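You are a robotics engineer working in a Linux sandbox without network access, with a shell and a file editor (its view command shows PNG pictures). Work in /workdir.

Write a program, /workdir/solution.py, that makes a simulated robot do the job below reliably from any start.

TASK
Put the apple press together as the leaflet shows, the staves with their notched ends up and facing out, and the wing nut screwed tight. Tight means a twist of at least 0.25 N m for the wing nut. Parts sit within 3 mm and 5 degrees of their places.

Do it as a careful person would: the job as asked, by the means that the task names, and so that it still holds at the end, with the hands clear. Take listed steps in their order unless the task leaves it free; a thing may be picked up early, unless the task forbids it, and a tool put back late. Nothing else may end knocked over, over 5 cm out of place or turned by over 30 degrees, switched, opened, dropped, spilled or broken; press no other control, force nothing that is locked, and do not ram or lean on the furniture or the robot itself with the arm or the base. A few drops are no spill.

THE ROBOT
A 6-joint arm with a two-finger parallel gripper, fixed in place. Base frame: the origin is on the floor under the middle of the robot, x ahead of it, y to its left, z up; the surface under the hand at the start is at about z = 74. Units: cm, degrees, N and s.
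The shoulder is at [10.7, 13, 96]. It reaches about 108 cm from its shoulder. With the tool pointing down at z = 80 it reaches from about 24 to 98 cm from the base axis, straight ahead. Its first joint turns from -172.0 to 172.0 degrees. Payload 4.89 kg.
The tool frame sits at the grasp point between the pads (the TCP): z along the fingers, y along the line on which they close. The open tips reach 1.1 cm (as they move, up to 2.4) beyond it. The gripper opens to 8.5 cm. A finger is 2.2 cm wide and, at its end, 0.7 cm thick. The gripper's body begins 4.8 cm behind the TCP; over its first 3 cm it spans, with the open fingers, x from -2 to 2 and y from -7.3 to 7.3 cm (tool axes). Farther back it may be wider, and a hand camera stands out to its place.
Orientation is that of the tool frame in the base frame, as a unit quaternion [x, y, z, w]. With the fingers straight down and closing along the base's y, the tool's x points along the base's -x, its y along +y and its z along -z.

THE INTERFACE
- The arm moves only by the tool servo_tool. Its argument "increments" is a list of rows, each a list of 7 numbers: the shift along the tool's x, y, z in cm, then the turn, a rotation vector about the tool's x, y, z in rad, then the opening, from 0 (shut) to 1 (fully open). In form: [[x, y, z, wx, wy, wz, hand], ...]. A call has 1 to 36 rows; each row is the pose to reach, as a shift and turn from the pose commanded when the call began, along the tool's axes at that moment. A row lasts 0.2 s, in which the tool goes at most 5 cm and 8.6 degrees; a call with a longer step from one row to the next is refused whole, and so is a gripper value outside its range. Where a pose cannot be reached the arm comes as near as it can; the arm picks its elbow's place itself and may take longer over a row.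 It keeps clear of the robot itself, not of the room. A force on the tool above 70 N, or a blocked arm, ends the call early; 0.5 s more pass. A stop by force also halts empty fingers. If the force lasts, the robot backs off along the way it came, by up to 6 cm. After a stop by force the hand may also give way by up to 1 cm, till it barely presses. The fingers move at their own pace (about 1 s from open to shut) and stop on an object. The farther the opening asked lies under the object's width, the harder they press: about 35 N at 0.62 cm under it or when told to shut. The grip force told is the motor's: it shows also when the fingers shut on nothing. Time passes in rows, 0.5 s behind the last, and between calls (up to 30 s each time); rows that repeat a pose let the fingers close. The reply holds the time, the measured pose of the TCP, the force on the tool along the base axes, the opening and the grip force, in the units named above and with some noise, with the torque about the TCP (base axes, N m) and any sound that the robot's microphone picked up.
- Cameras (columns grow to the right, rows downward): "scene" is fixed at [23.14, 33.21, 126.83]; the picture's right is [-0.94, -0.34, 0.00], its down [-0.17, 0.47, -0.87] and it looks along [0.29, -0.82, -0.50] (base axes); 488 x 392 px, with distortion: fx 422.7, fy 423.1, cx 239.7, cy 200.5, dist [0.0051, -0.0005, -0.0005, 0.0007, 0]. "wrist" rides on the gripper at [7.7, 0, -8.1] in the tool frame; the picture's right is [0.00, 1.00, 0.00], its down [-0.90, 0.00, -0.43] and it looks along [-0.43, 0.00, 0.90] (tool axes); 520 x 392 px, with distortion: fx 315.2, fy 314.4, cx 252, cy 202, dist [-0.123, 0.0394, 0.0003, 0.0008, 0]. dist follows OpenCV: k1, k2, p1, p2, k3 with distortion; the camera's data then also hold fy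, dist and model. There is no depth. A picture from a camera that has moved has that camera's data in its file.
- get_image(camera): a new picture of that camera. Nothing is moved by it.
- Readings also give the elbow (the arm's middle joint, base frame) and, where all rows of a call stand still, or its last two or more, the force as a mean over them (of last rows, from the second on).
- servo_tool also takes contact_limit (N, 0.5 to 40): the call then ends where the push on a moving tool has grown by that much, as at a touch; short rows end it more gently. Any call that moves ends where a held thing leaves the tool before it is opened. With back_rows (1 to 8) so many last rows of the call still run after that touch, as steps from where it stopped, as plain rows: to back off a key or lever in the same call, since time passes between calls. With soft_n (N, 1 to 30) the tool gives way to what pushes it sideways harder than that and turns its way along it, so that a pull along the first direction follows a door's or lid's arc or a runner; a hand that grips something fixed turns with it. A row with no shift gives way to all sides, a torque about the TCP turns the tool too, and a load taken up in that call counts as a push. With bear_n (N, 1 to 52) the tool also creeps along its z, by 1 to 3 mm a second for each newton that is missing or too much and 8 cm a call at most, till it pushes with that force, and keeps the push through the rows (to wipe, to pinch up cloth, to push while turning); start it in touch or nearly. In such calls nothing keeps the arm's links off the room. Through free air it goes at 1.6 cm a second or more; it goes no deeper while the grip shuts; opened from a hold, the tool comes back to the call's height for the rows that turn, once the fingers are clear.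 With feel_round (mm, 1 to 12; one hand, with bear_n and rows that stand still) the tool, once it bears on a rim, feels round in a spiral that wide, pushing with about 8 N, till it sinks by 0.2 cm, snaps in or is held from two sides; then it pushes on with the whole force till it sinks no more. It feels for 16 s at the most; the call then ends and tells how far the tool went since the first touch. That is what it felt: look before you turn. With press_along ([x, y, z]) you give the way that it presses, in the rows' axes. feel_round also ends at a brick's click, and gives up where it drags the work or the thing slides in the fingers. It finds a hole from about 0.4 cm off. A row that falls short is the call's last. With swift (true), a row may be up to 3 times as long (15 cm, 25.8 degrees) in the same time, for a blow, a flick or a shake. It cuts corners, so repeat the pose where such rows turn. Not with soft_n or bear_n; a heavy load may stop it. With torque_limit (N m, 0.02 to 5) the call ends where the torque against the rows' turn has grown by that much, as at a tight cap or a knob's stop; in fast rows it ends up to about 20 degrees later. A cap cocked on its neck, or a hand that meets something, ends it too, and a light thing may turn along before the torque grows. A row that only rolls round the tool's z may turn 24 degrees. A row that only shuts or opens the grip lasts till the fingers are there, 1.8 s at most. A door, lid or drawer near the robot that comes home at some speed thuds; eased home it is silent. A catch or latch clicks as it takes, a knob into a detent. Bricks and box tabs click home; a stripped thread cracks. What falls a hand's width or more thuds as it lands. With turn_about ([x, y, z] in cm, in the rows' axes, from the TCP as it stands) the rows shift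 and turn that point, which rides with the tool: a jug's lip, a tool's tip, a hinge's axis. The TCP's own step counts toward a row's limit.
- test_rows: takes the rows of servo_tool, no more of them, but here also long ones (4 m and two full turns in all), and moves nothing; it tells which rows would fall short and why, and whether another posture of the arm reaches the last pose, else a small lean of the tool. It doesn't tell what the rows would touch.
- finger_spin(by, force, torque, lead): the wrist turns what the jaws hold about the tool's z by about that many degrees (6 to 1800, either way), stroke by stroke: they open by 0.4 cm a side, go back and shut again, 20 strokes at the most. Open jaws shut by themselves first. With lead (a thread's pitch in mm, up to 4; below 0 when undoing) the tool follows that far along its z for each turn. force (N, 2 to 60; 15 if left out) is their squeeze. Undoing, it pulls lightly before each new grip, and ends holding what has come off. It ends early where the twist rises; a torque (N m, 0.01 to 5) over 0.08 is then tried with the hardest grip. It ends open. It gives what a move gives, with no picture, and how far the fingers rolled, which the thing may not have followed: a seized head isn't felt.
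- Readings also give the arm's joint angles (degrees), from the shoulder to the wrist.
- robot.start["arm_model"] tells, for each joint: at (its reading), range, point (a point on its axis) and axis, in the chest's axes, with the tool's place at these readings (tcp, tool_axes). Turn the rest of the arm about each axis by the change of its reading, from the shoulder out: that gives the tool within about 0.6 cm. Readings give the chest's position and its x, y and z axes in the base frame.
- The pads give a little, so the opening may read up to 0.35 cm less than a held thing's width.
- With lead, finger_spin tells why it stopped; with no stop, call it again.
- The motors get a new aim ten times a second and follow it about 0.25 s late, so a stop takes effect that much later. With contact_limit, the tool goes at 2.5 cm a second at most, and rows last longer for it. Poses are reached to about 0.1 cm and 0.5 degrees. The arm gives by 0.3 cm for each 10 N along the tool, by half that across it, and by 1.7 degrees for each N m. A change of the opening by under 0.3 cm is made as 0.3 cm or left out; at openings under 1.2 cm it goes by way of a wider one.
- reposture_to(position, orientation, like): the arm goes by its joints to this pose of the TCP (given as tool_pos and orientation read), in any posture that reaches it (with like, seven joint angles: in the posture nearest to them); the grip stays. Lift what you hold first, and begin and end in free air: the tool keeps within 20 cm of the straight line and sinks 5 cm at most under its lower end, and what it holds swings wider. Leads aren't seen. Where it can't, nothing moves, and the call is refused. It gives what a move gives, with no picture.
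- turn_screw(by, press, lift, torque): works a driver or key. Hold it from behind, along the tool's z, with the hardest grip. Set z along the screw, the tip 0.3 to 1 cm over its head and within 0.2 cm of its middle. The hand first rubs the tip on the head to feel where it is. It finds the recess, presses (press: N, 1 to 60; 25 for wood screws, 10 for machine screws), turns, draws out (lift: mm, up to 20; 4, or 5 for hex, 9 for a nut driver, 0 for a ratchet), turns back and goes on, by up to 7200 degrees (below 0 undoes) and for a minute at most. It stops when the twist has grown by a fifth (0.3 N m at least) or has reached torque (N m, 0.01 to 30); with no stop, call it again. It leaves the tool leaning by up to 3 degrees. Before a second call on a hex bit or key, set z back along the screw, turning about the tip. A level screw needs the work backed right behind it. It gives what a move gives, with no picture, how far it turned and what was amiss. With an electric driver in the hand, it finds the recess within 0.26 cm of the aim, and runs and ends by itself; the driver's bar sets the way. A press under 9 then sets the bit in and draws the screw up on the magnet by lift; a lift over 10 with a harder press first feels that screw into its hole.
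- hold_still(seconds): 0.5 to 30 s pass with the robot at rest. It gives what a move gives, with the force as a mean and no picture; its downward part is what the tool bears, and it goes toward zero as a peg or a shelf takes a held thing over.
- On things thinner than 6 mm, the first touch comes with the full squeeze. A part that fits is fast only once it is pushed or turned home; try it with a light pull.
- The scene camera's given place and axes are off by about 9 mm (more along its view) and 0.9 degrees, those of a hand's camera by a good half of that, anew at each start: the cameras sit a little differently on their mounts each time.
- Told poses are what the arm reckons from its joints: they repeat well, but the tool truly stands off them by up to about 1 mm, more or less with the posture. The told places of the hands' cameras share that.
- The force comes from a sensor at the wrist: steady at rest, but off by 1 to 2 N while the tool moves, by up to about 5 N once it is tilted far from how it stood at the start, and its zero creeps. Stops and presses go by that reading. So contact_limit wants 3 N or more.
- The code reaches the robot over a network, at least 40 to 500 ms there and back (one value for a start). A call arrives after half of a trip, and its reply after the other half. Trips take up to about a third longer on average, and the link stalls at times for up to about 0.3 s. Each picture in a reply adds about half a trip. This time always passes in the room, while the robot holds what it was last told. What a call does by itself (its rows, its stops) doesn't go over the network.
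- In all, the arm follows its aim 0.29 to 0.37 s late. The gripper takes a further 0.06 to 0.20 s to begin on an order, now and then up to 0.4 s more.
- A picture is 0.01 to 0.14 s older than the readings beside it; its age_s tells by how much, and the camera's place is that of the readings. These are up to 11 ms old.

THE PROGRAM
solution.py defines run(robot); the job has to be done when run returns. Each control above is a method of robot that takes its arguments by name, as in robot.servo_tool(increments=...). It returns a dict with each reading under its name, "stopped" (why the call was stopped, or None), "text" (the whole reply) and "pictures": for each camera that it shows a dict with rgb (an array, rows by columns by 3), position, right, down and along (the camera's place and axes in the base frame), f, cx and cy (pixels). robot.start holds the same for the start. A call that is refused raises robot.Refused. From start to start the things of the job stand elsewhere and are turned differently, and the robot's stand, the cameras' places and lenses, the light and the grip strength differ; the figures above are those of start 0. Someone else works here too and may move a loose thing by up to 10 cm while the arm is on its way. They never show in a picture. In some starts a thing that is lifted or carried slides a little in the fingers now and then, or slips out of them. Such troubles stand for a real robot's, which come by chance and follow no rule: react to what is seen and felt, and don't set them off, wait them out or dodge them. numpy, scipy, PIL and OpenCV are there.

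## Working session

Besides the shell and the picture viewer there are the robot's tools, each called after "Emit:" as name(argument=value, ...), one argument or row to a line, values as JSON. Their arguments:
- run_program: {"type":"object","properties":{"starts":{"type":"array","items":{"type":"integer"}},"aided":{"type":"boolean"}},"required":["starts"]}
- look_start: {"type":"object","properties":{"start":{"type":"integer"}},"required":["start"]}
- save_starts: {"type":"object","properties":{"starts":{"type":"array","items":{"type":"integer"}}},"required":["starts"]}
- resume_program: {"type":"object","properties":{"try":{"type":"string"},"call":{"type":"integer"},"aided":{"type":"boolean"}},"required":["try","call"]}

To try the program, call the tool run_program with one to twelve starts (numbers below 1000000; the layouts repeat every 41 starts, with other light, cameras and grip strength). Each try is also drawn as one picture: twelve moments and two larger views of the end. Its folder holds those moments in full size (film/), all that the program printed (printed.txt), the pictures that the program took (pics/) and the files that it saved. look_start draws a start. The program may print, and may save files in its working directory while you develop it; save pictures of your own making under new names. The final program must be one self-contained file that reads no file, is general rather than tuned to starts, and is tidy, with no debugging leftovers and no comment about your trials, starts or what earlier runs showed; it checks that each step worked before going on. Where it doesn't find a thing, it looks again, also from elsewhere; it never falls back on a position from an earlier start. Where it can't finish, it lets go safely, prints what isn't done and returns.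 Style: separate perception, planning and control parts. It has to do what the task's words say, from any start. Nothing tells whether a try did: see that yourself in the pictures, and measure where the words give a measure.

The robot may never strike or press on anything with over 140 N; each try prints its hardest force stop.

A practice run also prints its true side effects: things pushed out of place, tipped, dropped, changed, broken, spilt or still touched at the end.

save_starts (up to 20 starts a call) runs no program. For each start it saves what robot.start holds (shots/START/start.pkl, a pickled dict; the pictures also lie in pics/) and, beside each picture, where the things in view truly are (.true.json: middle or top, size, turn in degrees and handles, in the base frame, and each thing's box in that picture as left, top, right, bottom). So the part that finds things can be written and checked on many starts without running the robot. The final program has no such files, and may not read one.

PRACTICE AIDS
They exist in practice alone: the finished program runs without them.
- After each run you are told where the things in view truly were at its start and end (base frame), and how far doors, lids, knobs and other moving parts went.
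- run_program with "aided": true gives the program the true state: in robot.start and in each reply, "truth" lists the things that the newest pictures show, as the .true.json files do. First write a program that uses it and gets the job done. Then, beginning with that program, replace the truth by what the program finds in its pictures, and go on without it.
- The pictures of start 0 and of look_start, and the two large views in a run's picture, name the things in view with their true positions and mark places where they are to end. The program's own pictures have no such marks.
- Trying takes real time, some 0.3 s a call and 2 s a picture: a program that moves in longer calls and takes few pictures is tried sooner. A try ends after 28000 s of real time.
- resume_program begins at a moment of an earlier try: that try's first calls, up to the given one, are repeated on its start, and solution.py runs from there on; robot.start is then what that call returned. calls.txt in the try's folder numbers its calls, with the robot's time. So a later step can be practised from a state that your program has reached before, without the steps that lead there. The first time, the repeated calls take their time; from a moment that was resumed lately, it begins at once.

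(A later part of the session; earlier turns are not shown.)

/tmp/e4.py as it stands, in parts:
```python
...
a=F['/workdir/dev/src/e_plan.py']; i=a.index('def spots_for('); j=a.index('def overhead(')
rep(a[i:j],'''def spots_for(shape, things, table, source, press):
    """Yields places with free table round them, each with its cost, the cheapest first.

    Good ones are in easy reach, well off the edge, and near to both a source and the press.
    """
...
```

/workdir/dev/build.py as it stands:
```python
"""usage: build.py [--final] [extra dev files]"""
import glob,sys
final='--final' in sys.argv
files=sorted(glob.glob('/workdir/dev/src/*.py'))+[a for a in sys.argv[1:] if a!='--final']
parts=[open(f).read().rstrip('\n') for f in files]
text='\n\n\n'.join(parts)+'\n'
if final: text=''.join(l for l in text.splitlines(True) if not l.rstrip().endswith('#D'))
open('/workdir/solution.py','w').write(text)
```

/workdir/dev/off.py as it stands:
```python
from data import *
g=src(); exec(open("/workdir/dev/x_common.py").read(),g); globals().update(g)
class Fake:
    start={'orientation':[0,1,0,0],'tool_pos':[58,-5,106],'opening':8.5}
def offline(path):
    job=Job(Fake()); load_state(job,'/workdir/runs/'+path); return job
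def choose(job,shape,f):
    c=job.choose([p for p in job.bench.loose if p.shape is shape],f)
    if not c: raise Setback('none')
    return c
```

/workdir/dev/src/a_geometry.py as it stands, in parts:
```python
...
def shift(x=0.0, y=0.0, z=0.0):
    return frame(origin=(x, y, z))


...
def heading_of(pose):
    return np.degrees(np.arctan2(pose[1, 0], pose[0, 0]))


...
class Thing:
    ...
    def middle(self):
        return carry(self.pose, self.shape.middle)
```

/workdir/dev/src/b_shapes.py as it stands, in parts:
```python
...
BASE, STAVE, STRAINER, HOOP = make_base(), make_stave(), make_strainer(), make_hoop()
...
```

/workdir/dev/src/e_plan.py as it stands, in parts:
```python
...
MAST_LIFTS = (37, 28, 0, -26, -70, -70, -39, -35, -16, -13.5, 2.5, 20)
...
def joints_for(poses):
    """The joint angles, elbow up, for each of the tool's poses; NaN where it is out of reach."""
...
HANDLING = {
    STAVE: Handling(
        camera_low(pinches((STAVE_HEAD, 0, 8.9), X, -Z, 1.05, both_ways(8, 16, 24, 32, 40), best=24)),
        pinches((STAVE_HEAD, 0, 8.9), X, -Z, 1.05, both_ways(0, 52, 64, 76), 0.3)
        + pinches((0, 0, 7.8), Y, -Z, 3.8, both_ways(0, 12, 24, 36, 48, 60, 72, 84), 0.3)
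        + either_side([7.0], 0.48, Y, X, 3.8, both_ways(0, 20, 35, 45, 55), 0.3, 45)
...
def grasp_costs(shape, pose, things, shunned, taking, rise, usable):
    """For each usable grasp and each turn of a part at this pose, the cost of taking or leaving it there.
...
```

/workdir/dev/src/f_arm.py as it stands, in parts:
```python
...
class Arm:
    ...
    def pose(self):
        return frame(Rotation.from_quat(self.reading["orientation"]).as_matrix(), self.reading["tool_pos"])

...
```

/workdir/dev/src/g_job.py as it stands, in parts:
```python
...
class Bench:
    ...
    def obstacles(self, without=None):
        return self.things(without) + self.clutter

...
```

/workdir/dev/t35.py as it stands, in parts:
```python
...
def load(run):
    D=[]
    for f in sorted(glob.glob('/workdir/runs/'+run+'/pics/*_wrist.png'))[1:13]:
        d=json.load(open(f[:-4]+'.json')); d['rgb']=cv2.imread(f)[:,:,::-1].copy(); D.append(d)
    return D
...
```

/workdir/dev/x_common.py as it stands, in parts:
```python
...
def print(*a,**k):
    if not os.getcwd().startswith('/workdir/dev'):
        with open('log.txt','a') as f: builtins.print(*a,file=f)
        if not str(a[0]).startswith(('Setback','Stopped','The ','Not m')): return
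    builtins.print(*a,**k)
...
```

```bash
cd /workdir/dev; export OMP_NUM_THREADS=1; cat > t37.py <<'EOF'
exec(open('t25.py').read().split("if __name__")[0])
for run in ('032_start36','033_start36'):
    path=sorted(glob.glob('/workdir/runs/'+run+'/state_*.pkl'),key=lambda f:int(re.findall(r'\d+',f)[-1]))[0][len('/workdir/runs/'):]
    job=offline(path); b=job.bench; hoop=[p for p in b.loose if p.shape is HOOP][0]
    print(path,hoop.middle.round(1),round(heading_of(hoop.pose)),'base',b.base.middle.round(1))
    every=np.ones(len(HANDLING[HOOP].grasps),bool)
    for lifts in (MAST_LIFTS,(-85,)*12):
        keep_=g['MAST_LIFTS']; g['MAST_LIFTS']=lifts
        c=grasp_costs(HOOP,hoop.pose,b.obstacles(hoop),(),True,2.5,every); print(c.T.round(1))
        g['MAST_LIFTS']=keep_
    for t in HANDLING[HOOP].turns:
        g['MAST_LIFTS']=(-85,)*12
        for gr in HANDLING[HOOP].grasps[:10]:
            P=np.array([hoop.pose@t@gr.pose,hoop.pose@t@gr.pose@shift(z=-9)]); q=joints_for(P)
            if np.isfinite(q).all(): print('   ',q[0].round(0),q[1].round(0))
        g['MAST_LIFTS']=keep_
EOF
python3 t37.py
```

```text
032_start36/state_37.pkl [ -1.5 -86.6  74.9] 99 base [ 38.7 -60.4  84. ]
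[[inf inf inf inf inf inf inf inf inf inf inf inf inf inf inf inf inf inf inf inf]
 [inf inf inf inf inf inf inf inf inf inf inf inf inf inf inf inf inf inf inf inf]]
[[inf inf inf inf inf inf inf inf inf inf inf inf inf inf inf inf inf inf inf inf]
 [inf inf inf inf inf inf inf inf inf inf inf inf inf inf inf inf inf inf inf inf]]
    [-106.   54.   68.  121.   90.  155.] [-106.   48.   65.  112.   90.  155.]
    [-106.   54.   68.  121.   90.  -25.] [-106.   48.   65.  112.   90.  -25.]
    [-108.   50.   80.  140.   85.  154.] [-109.   41.   81.  133.   84.  153.]
    [-108.   50.   80.  140.   85.  -26.] [-109.   41.   81.  133.   84.  -27.]
    [-110.   48.   89.  159.   79.  153.] [-111.   37.   95.  153.   78.  152.]
    [-110.   48.   89.  159.   79.  -27.] [-111.   37.   95.  153.   78.  -28.]
033_start36/state_37.pkl [ -1.5 -86.6  74.9] 99 base [ 38.7 -60.4  84. ]
[[0.5 0.5 0.8 0.8 2.2 2.2 inf inf inf inf 1.5 1.5 1.8 1.8 3.2 3.2 inf inf inf inf]
 [inf inf inf inf inf inf inf inf inf inf inf inf inf inf inf inf inf inf inf inf]]
[[0.5 0.5 0.8 0.8 1.6 1.6 inf inf inf inf 1.5 1.5 1.8 1.8 2.6 2.6 inf inf inf inf]
 [inf inf inf inf inf inf inf inf inf inf inf inf inf inf inf inf inf inf inf inf]]
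    [-106.   54.   68.  121.   90.  155.] [-106.   48.   65.  112.   90.  155.]
    [-106.   54.   68.  121.   90.  -25.] [-106.   48.   65.  112.   90.  -25.]
    [-108.   50.   80.  140.   85.  154.] [-109.   41.   81.  133.   84.  153.]
    [-108.   50.   80.  140.   85.  -26.] [-109.   41.   81.  133.   84.  -27.]
    [-110.   48.   89.  159.   79.  153.] [-111.   37.   95.  153.   78.  152.]
    [-110.   48.   89.  159.   79.  -27.] [-111.   37.   95.  153.   78.  -28.]
```

```bash
cd /workdir/dev; python3 build.py --final; cd ..; cp solution.py dev/final_2.py; diff dev/final_1.py solution.py; awk 'length>120{print FILENAME": "FNR": "length}' solution.py; python3 -c "
import ast;ast.parse(open('solution.py').read())"
```

```text
1062a1063,1065
> # For some swings of the first joint, the least lift of the second that keeps the arm off the robot's mast.
> MAST_SWINGS = (-113, -110, -107, -104, -85, -10, 10, 20, 40, 75, 120, 150)
> MAST_LIFTS = (37, 28, 0, -26, -70, -70, -39, -35, -16, -13.5, 2.5, 20)
1088a1092,1098
> def joint_room(joints):
>     """How far each joint is from the ends of its range."""
>     room = np.minimum(joints - JOINT_LOW, JOINT_HIGH - joints)
>     room[:, 1] = np.minimum(room[:, 1], joints[:, 1] - np.interp(joints[:, 0], MAST_SWINGS, MAST_LIFTS))
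>     return room
> 
> 
1104c1114
<         joints[~((joints > JOINT_LOW) & (joints < JOINT_HIGH)).all(1)] = np.nan
---
>         joints[~(joint_room(joints) > 0).all(1)] = np.nan
1110,1111c1120
<     room = np.minimum(joints - JOINT_LOW, JOINT_HIGH - joints)
<     return (np.clip(1 - room / [12, 10, 30, 30, 35, 12], 0, 1) ** 2).sum(1)
---
>     return (np.clip(1 - joint_room(joints) / [12, 10, 30, 30, 35, 12], 0, 1) ** 2).sum(1)
1359c1368
<     path = path[int(np.isnan(joints_for(path[:1])).any()):]  # it may begin at the very end of the reach
---
>     path = path[np.isfinite(joints_for(path[:3])[:, 0]).argmax():]  # it may begin just beyond the reach reckoned with
1948c1957
<         self.move, self.shunned, self.doubts = None, [], []
---
>         self.move, self.shunned, self.doubts, self.twist = None, [], [], 0.0
2174c2183,2184
<             if self.arm.reading["wrist_torque"][2] > TIGHT:
---
>             self.twist = self.arm.reading["wrist_torque"][2]
>             if self.twist > TIGHT:
2259c2269
<         return "\n".join(lines) or "The press is put together and its wing nut is tight."
---
>         return "\n".join(lines) or f"The press is put together; its wing nut is tight at {self.twist:.2f} N m."
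```

Emit:
run_program(
  starts=[4124,8216,12314,16439,20536,24604,28726,32809],
  aided=false,
)

```text
start 4124: the program ran to its end; ended at 1117 s after 494 calls; force stops 0; side effects: none; picture: runs/058_start4124/film.png
truly, at the start (base frame, cm): press base middle [46.5, 46.2, 84.0], turned -2.0 degrees; oak stave middle [6.8, 65.8, 79.5], turned -121.0 degrees; oak stave middle [14.9, 27.3, 79.5], turned 147.0 degrees; oak stave middle [36.3, 61.8, 79.5], turned -16.0 degrees; oak stave middle [29.0, 61.3, 79.5], turned -19.0 degrees; oak stave middle [28.4, 31.4, 79.5], turned -99.0 degrees; oak stave middle [17.9, 40.6, 79.5], turned 179.0 degrees; oak stave middle [13.0, 62.0, 79.5], turned -151.0 degrees; oak stave middle [16.1, 35.2, 79.5], turned -80.0 degrees; steel strainer middle [67.0, 59.3, 75.2], turned -99.0 degrees; iron hoop middle [75.6, 34.4, 74.9], turned -168.0 degrees; beech follower middle [87.8, 57.0, 78.6], turned -10.0 degrees; pressing block middle [39.4, 28.1, 75.2], turned -50.0 degrees; brass collar middle [27.5, 38.2, 74.6], turned -111.0 degrees; wing nut middle [3.8, 29.1, 75.2], turned -59.0 degrees
truly, at the end (base frame, cm): press base middle [46.5, 46.2, 84.0], turned -2.0 degrees; oak stave middle [50.9, 51.5, 82.5], turned 133.0 degrees; oak stave middle [52.5, 47.1, 82.5], turned 88.0 degrees; oak stave middle [42.4, 51.7, 82.5], turned -137.0 degrees; oak stave middle [46.7, 53.4, 82.5], turned 178.0 degrees; oak stave middle [42.1, 43.1, 82.5], turned -47.0 degrees; oak stave middle [46.3, 41.2, 82.5], turned -2.0 degrees; oak stave middle [50.6, 42.9, 82.5], turned 43.0 degrees; oak stave middle [40.5, 47.5, 82.5], turned -92.0 degrees; iron hoop middle [46.6, 47.3, 86.5], turned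 -2.0 degrees; beech follower middle [46.6, 47.2, 84.0], turned 11.0 degrees; pressing block middle [46.6, 47.3, 89.8], turned 178.0 degrees; brass collar middle [46.6, 47.3, 91.6], turned 120.0 degrees; wing nut middle [46.5, 47.3, 93.9], turned 83.0 degrees
Setback: the hoop is not where it was
The press is put together; its wing nut is tight at 0.46 N m.

start 8216: the program ran to its end; ended at 1056 s after 493 calls; force stops 0; side effects: none; picture: runs/058_start8216/film.png
truly, at the start (base frame, cm): press base middle [46.2, 46.2, 84.0], turned -45.0 degrees; oak stave middle [26.2, 57.2, 79.5], turned -78.0 degrees; oak stave middle [40.7, 73.9, 79.5], turned 117.0 degrees; oak stave middle [20.1, 82.2, 79.5], turned 82.0 degrees; oak stave middle [21.7, 65.1, 79.5], turned 143.0 degrees; oak stave middle [46.0, 63.4, 79.5], turned -162.0 degrees; oak stave middle [34.1, 76.8, 79.5], turned -24.0 degrees; oak stave middle [62.2, 53.2, 79.5], turned -40.0 degrees; oak stave middle [15.6, 57.2, 79.5], turned -140.0 degrees; steel strainer middle [66.9, 42.3, 75.2], turned 47.0 degrees; iron hoop middle [63.7, 18.2, 74.9], turned -22.0 degrees; beech follower middle [78.2, 33.7, 78.6], turned -166.0 degrees; pressing block middle [32.3, 51.3, 75.2], turned -134.0 degrees; brass collar middle [22.2, 50.8, 74.6], turned -122.0 degrees; wing nut middle [7.1, 59.4, 75.2], turned -109.0 degrees
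truly, at the end (base frame, cm): press base middle [46.2, 46.2, 84.0], turned -45.0 degrees; oak stave middle [47.0, 53.1, 82.5], turned -180.0 degrees; oak stave middle [51.3, 42.7, 82.5], turned 45.0 degrees; oak stave middle [47.0, 40.9, 82.5], turned 0.0 degrees; oak stave middle [51.3, 51.3, 82.5], turned 135.0 degrees; oak stave middle [40.9, 47.0, 82.5], turned -90.0 degrees; oak stave middle [42.7, 42.7, 82.5], turned -45.0 degrees; oak stave middle [53.1, 47.0, 82.5], turned 90.0 degrees; oak stave middle [42.7, 51.3, 82.5], turned -136.0 degrees; iron hoop middle [47.0, 47.0, 86.5], turned 135.0 degrees; beech follower middle [47.1, 47.0, 84.0], turned -65.0 degrees; pressing block middle [47.0, 47.0, 89.8], turned -45.0 degrees; brass collar middle [47.0, 47.1, 91.6], turned -142.0 degrees; wing nut middle [47.0, 47.0, 93.9], turned -90.0 degrees
Setback: the stave slipped out of the fingers
Setback: the stave slipped out of the fingers
Setback: the wing nut is not where it was
The press is put together; its wing nut is tight at 0.56 N m.

start 12314: the program ran to its end; ended at 854 s after 430 calls; force stops 0; side effects: none; picture: runs/058_start12314/film.png
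truly, at the start (base frame, cm): press base middle [42.2, 61.5, 84.0], turned -4.0 degrees; oak stave middle [16.7, 44.2, 79.5], turned -16.0 degrees; oak stave middle [26.1, 54.4, 79.5], turned 170.0 degrees; oak stave middle [1.6, 75.3, 79.5], turned -91.0 degrees; oak stave middle [21.4, 41.0, 79.5], turned 84.0 degrees; oak stave middle [35.4, 45.3, 79.5], turned 46.0 degrees; oak stave middle [18.5, 75.2, 79.5], turned -59.0 degrees; oak stave middle [14.7, 49.8, 79.5], turned -70.0 degrees; oak stave middle [4.3, 48.6, 79.5], turned 67.0 degrees; steel strainer middle [65.0, 73.3, 75.2], turned -29.0 degrees; iron hoop middle [68.1, 45.7, 74.9], turned 126.0 degrees; beech follower middle [80.6, 69.2, 78.6], turned -175.0 degrees; pressing block middle [47.5, 77.5, 75.2], turned 175.0 degrees; brass collar middle [41.7, 44.3, 74.6], turned -143.0 degrees; wing nut middle [-5.9, 59.0, 75.2], turned 134.0 degrees
truly, at the end (base frame, cm): press base middle [42.2, 61.5, 84.0], turned -4.0 degrees; oak stave middle [46.9, 66.6, 82.5], turned 131.0 degrees; oak stave middle [48.4, 62.2, 82.5], turned 85.0 degrees; oak stave middle [41.8, 56.6, 82.5], turned -4.0 degrees; oak stave middle [36.2, 63.1, 82.5], turned -94.0 degrees; oak stave middle [37.7, 58.7, 82.5], turned -49.0 degrees; oak stave middle [42.7, 68.7, 82.5], turned 176.0 degrees; oak stave middle [38.3, 67.3, 82.5], turned -139.0 degrees; oak stave middle [46.2, 58.1, 82.5], turned 41.0 degrees; steel strainer middle [42.3, 62.7, 78.2], turned -4.0 degrees; iron hoop middle [42.3, 62.7, 86.5], turned -5.0 degrees; beech follower middle [42.2, 62.6, 84.0], turned -137.0 degrees; pressing block middle [42.2, 62.7, 89.8], turned 176.0 degrees; brass collar middle [42.2, 62.7, 91.6], turned 59.0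 degrees; wing nut middle [42.3, 62.7, 93.9], turned -81.0 degrees
Setback: the stave stands otherwise than was thought
Setback: the stave stands otherwise than was thought
Setback: the stave stands otherwise than was thought
Setback: the stave stands otherwise than was thought
The press is put together; its wing nut is tight at 0.50 N m.

start 16439: the program ran to its end; ended at 976 s after 512 calls; force stops 0; side effects: none; picture: runs/058_start16439/film.png
truly, at the start (base frame, cm): press base middle [25.1, -73.6, 84.0], turned 134.0 degrees; oak stave middle [28.1, -56.2, 79.5], turned 106.0 degrees; oak stave middle [38.7, -23.2, 79.5], turned 2.0 degrees; oak stave middle [29.2, -41.9, 79.5], turned 97.0 degrees; oak stave middle [31.0, -36.1, 79.5], turned -175.0 degrees; oak stave middle [62.8, -34.9, 79.5], turned 12.0 degrees; oak stave middle [17.3, -59.1, 79.5], turned 119.0 degrees; oak stave middle [28.9, -49.3, 79.5], turned -117.0 degrees; oak stave middle [47.7, -59.6, 79.5], turned -117.0 degrees; steel strainer middle [8.2, -83.4, 75.2], turned 172.0 degrees; iron hoop middle [-3.1, -67.2, 74.9], turned 56.0 degrees; beech follower middle [-9.7, -94.7, 78.6], turned 163.0 degrees; pressing block middle [12.3, -52.2, 75.2], turned 36.0 degrees; brass collar middle [38.5, -38.4, 74.6], turned -6.0 degrees; wing nut middle [37.4, -63.2, 75.2], turned 124.0 degrees; stave holder middle [44.5, -48.8, 75.3], turned -135.0 degrees
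truly, at the end (base frame, cm): press base middle [25.1, -73.6, 84.0], turned 134.0 degrees; oak stave middle [28.5, -78.7, 82.5], turned 44.0 degrees; oak stave middle [24.4, -68.3, 82.5], turned 179.0 degrees; oak stave middle [28.7, -70.1, 82.5], turned 134.0 degrees; oak stave middle [18.2, -74.3, 82.5], turned -91.0 degrees; oak stave middle [30.4, -74.4, 82.5], turned 89.0 degrees; oak stave middle [20.1, -70.0, 82.5], turned -136.0 degrees; oak stave middle [24.2, -80.5, 82.5], turned -1.0 degrees; oak stave middle [19.9, -78.6, 82.5], turned -46.0 degrees; iron hoop middle [24.2, -74.4, 86.5], turned 134.0 degrees; beech follower middle [24.2, -74.4, 84.0], turned -23.0 degrees; pressing block middle [24.3, -74.5, 89.8], turned 134.0 degrees; brass collar middle [24.3, -74.4, 91.6], turned 9.0 degrees; wing nut middle [24.3, -74.4, 93.9], turned 75.0 degrees; leaflet middle [46.1, -84.7, 87.3], turned -137.0 degrees
Setback: the stave slipped out of the fingers
Setback: the stave slipped out of the fingers
Setback: the follower slipped out of the fingers
The press is put together; its wing nut is tight at 0.44 N m.

start 20536: the program ran to its end; ended at 726 s after 410 calls; force stops 0; side effects: none; picture: runs/058_start20536/film.png
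truly, at the start (base frame, cm): press base middle [38.7, -60.4, 84.0], turned 43.0 degrees; oak stave middle [20.7, -48.6, 79.5], turned -51.0 degrees; oak stave middle [24.9, -53.3, 79.5], turned -165.0 degrees; oak stave middle [75.0, -43.2, 79.5], turned 161.0 degrees; oak stave middle [61.9, -61.0, 79.5], turned 167.0 degrees; oak stave middle [41.9, -41.3, 79.5], turned -179.0 degrees; oak stave middle [69.6, -54.8, 79.5], turned -148.0 degrees; oak stave middle [72.2, -37.1, 79.5], turned 36.0 degrees; oak stave middle [34.7, -42.9, 79.5], turned -130.0 degrees; steel strainer middle [30.2, -80.5, 75.2], turned 8.0 degrees; iron hoop middle [-1.6, -86.6, 74.9], turned -81.0 degrees; beech follower middle [18.8, -95.1, 78.6], turned 149.0 degrees; pressing block middle [50.3, -34.0, 75.2], turned 166.0 degrees; brass collar middle [51.4, -21.7, 74.6], turned 172.0 degrees; wing nut middle [71.7, -28.5, 75.2], turned -121.0 degrees
truly, at the end (base frame, cm): press base middle [38.7, -60.4, 84.0], turned 43.0 degrees; oak stave middle [44.0, -59.8, 82.5], turned 88.0 degrees; oak stave middle [31.8, -59.3, 82.5], turned -93.0 degrees; oak stave middle [37.7, -65.6, 82.5], turned -2.0 degrees; oak stave middle [33.8, -55.1, 82.5], turned -137.0 degrees; oak stave middle [42.0, -64.0, 82.5], turned 43.0 degrees; oak stave middle [42.3, -55.4, 82.5], turned 133.0 degrees; oak stave middle [38.1, -53.5, 82.5], turned 178.0 degrees; oak stave middle [33.4, -63.7, 82.5], turned -47.0 degrees; iron hoop middle [37.9, -59.5, 86.5], turned 44.0 degrees; beech follower middle [37.8, -59.5, 84.0], turned 167.0 degrees; pressing block middle [37.9, -59.5, 89.8], turned -137.0 degrees; brass collar middle [37.9, -59.5, 91.6], turned 57.0 degrees; wing nut middle [37.9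, -59.6, 93.9], turned 160.0 degrees
The press is put together; its wing nut is tight at 0.47 N m.

start 24604: the program ran to its end; ended at 738 s after 417 calls; force stops 0; side effects: none; picture: runs/058_start24604/film.png
truly, at the start (base frame, cm): press base middle [40.9, 60.0, 84.0], turned -175.0 degrees; oak stave middle [15.0, 48.5, 79.5], turned 116.0 degrees; oak stave middle [12.7, 74.0, 79.5], turned 3.0 degrees; oak stave middle [21.3, 46.2, 79.5], turned 174.0 degrees; oak stave middle [57.4, 75.9, 79.5], turned 179.0 degrees; oak stave middle [1.8, 48.2, 79.5], turned -137.0 degrees; oak stave middle [26.9, 72.7, 79.5], turned -116.0 degrees; oak stave middle [7.3, 85.7, 79.5], turned 116.0 degrees; oak stave middle [42.6, 43.6, 79.5], turned 82.0 degrees; steel strainer middle [60.7, 57.1, 75.2], turned 2.0 degrees; iron hoop middle [80.2, 51.1, 74.9], turned -157.0 degrees; beech follower middle [75.5, 74.0, 78.6], turned -156.0 degrees; pressing block middle [22.6, 51.7, 75.2], turned -5.0 degrees; brass collar middle [6.3, 76.6, 74.6], turned -22.0 degrees; wing nut middle [7.4, 55.0, 75.2], turned 104.0 degrees; stave holder middle [13.0, 66.0, 75.3], turned 0.0 degrees
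truly, at the end (base frame, cm): press base middle [40.9, 60.0, 84.0], turned -175.0 degrees; oak stave middle [47.0, 59.4, 82.5], turned 95.0 degrees; oak stave middle [35.0, 58.3, 82.5], turned -85.0 degrees; oak stave middle [41.5, 52.8, 82.5], turned 5.0 degrees; oak stave middle [44.8, 63.5, 82.5], turned 140.0 degrees; oak stave middle [36.3, 62.7, 82.5], turned -130.0 degrees; oak stave middle [40.4, 64.9, 82.5], turned -175.0 degrees; oak stave middle [45.6, 55.0, 82.5], turned 50.0 degrees; oak stave middle [37.1, 54.2, 82.5], turned -40.0 degrees; steel strainer middle [41.0, 58.8, 78.2], turned -10.0 degrees; iron hoop middle [41.1, 59.0, 86.5], turned 5.0 degrees; beech follower middle [40.9, 58.9, 84.0], turned -145.0 degrees; pressing block middle [41.0, 58.9, 89.8], turned 5.0 degrees; brass collar middle [40.9, 58.9, 91.6], turned 24.0 degrees; wing nut middle [41.0, 58.9, 93.9], turned -82.0 degrees
The press is put together; its wing nut is tight at 0.62 N m.

start 28726: the program ran to its end; ended at 800 s after 435 calls; force stops 0; side effects: none; picture: runs/058_start28726/film.png
truly, at the start (base frame, cm): press base middle [65.3, -40.0, 84.0], turned -90.0 degrees; oak stave middle [61.8, -7.4, 79.5], turned 66.0 degrees; oak stave middle [53.5, -20.9, 79.5], turned -143.0 degrees; oak stave middle [56.7, -0.8, 79.5], turned 55.0 degrees; oak stave middle [49.8, -43.0, 79.5], turned -112.0 degrees; oak stave middle [46.3, -20.1, 79.5], turned 40.0 degrees; oak stave middle [78.2, 3.2, 79.5], turned 0.0 degrees; oak stave middle [81.7, -32.8, 79.5], turned -169.0 degrees; oak stave middle [83.2, -7.5, 79.5], turned -15.0 degrees; steel strainer middle [70.7, -57.9, 75.2], turned -175.0 degrees; iron hoop middle [52.5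, -68.6, 74.9], turned 133.0 degrees; beech follower middle [90.0, -67.0, 78.6], turned 61.0 degrees; pressing block middle [60.0, -19.2, 75.2], turned -102.0 degrees; brass collar middle [47.3, -28.4, 74.6], turned 51.0 degrees; wing nut middle [50.0, -3.1, 75.2], turned -64.0 degrees; stave holder middle [71.0, -13.0, 75.3], turned -90.0 degrees
truly, at the end (base frame, cm): press base middle [65.3, -40.0, 84.0], turned -90.0 degrees; oak stave middle [72.6, -40.0, 82.5], turned 90.0 degrees; oak stave middle [62.2, -44.3, 82.5], turned -45.0 degrees; oak stave middle [60.4, -40.0, 82.5], turned -90.0 degrees; oak stave middle [66.5, -34.0, 82.5], turned -180.0 degrees; oak stave middle [70.8, -35.7, 82.5], turned 135.0 degrees; oak stave middle [62.2, -35.7, 82.5], turned -135.0 degrees; oak stave middle [70.8, -44.3, 82.5], turned 45.0 degrees; oak stave middle [66.5, -46.1, 82.5], turned 0.0 degrees; iron hoop middle [66.5, -40.1, 86.5], turned -90.0 degrees; beech follower middle [66.4, -40.0, 84.0], turned 82.0 degrees; pressing block middle [66.5, -40.1, 89.8], turned 90.0 degrees; brass collar middle [66.6, -40.1, 91.6], turned -35.0 degrees; wing nut middle [66.5, -40.0, 93.9], turned -174.0 degrees
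The press is put together; its wing nut is tight at 0.50 N m.

start 32809: the program ran to its end; ended at 864 s after 416 calls; force stops 0; side effects: none; picture: runs/058_start32809/film.png
truly, at the start (base frame, cm): press base middle [63.8, 21.6, 84.0], turned -43.0 degrees; oak stave middle [79.5, 43.9, 79.5], turned 120.0 degrees; oak stave middle [80.5, 35.6, 79.5], turned -163.0 degrees; oak stave middle [58.5, 55.4, 79.5], turned 46.0 degrees; oak stave middle [68.6, 39.3, 79.5], turned -64.0 degrees; oak stave middle [46.8, 40.4, 79.5], turned 13.0 degrees; oak stave middle [36.3, 31.6, 79.5], turned 4.0 degrees; oak stave middle [41.3, 23.6, 79.5], turned 171.0 degrees; oak stave middle [51.6, 62.2, 79.5], turned -64.0 degrees; steel strainer middle [85.1, 16.6, 75.2], turned -32.0 degrees; iron hoop middle [78.5, 0.2, 74.9], turned 127.0 degrees; beech follower middle [104.1, 6.8, 78.6], turned -123.0 degrees; pressing block middle [49.2, 33.5, 75.2], turned -146.0 degrees; brass collar middle [33.3, 52.4, 74.6], turned 164.0 degrees; wing nut middle [40.7, 65.4, 75.2], turned 75.0 degrees
truly, at the end (base frame, cm): press base middle [63.8, 21.6, 84.0], turned -43.0 degrees; oak stave middle [60.1, 26.6, 82.5], turned -133.0 degrees; oak stave middle [58.5, 22.3, 82.5], turned -88.0 degrees; oak stave middle [60.4, 18.0, 82.5], turned -43.0 degrees; oak stave middle [64.3, 28.6, 82.5], turned -177.0 degrees; oak stave middle [68.6, 27.0, 82.5], turned 137.0 degrees; oak stave middle [70.6, 22.8, 82.5], turned 92.0 degrees; oak stave middle [64.8, 16.4, 82.5], turned 2.0 degrees; oak stave middle [69.0, 18.4, 82.5], turned 48.0 degrees; steel strainer middle [64.5, 22.5, 78.2], turned -28.0 degrees; iron hoop middle [64.5, 22.5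, 86.5], turned -42.0 degrees; beech follower middle [64.5, 22.5, 84.0], turned -73.0 degrees; pressing block middle [64.5, 22.4, 89.8], turned 137.0 degrees; brass collar middle [64.5, 22.4, 91.6], turned -10.0 degrees; wing nut middle [64.6, 22.5, 93.9], turned -117.0 degrees
The press is put together; its wing nut is tight at 0.47 N m.
```

```bash
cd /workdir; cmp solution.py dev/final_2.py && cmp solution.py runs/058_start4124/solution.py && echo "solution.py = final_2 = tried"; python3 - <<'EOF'
import glob,itertools,json,numpy as np
for f in sorted(glob.glob('runs/058*/calls.txt')):
    L=[l.split() for l in open(f)]
    print(f.split('/')[1],[(int(g[0][0]),len(g)) for k,g in ((k,list(g)) for k,g in itertools.groupby(L,key=lambda l:l[3])) if k=='test_rows' and len(g)>1])
out=[]
for f in sorted(glob.glob('runs/058_start12314/pics/*_wrist.json'))[13:62]:
    d=json.load(open(f)); p,a=np.array(d['position']),np.array(d['along']); q=p+a*(83-p[2])/a[2]
    out.append('%s(%.0f,%.0f z%.0f)'%(f.split('/')[-1][:3],q[0],q[1],p[2]))
print(' '.join(out))
EOF
```

```text
solution.py = final_2 = tried
058_start12314 []
058_start16439 []
058_start20536 []
058_start24604 []
058_start28726 []
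058_start32809 []
058_start4124 []
058_start8216 []
048(57,59 z82) 056(44,85 z100) 069(42,57 z89) 073(21,55 z94) 076(26,54 z90) 084(50,92 z102) 086(49,72 z93) 097(49,74 z97) 101(16,80 z94) 103(19,76 z90) 111(73,67 z102) 113(52,68 z93) 123(55,68 z97) 127(2,81 z94) 129(2,76 z90) 137(12,59 z102) 139(33,57 z93) 150(30,58 z96) 156(16,46 z96) 163(13,46 z96) 165(17,45 z92) 171(38,48 z96) 173(35,46 z92) 181(52,43 z104) 183(42,54 z94) 193(44,52 z99) 196(15,46 z96) 202(14,54 z96) 204(15,50 z92) 212(54,81 z104) 214(43,71 z94) 220(45,73 z99) 224(20,43 z98) 229(14,45 z98) 231(17,44 z93) 240(57,55 z105) 242(50,63 z96) 251(51,61 z101) 254(21,38 z98) 256(21,41 z93) 265(38,78 z105) 267(37,67 z96) 275(37,69 z101) 278(5,52 z98) 280(4,49 z93) 288(58,68 z105) 290(49,61 z96) 296(51,63 z101) 299(64,52 z95)
```

```bash
cd /workdir; python3 - <<'EOF'
import cv2,numpy as np
ims=[]
for n in (156,163,165,196,224,229):
    im=cv2.imread('runs/058_start12314/pics/%03d_wrist.png'%n); cv2.putText(im,str(n),(8,24),0,0.8,(255,255,255),2); ims.append(im)
cv2.imwrite('v/flip.png',np.vstack([np.hstack(ims[:3]),np.hstack(ims[3:])]))
EOF
```

```text
(no output)
```

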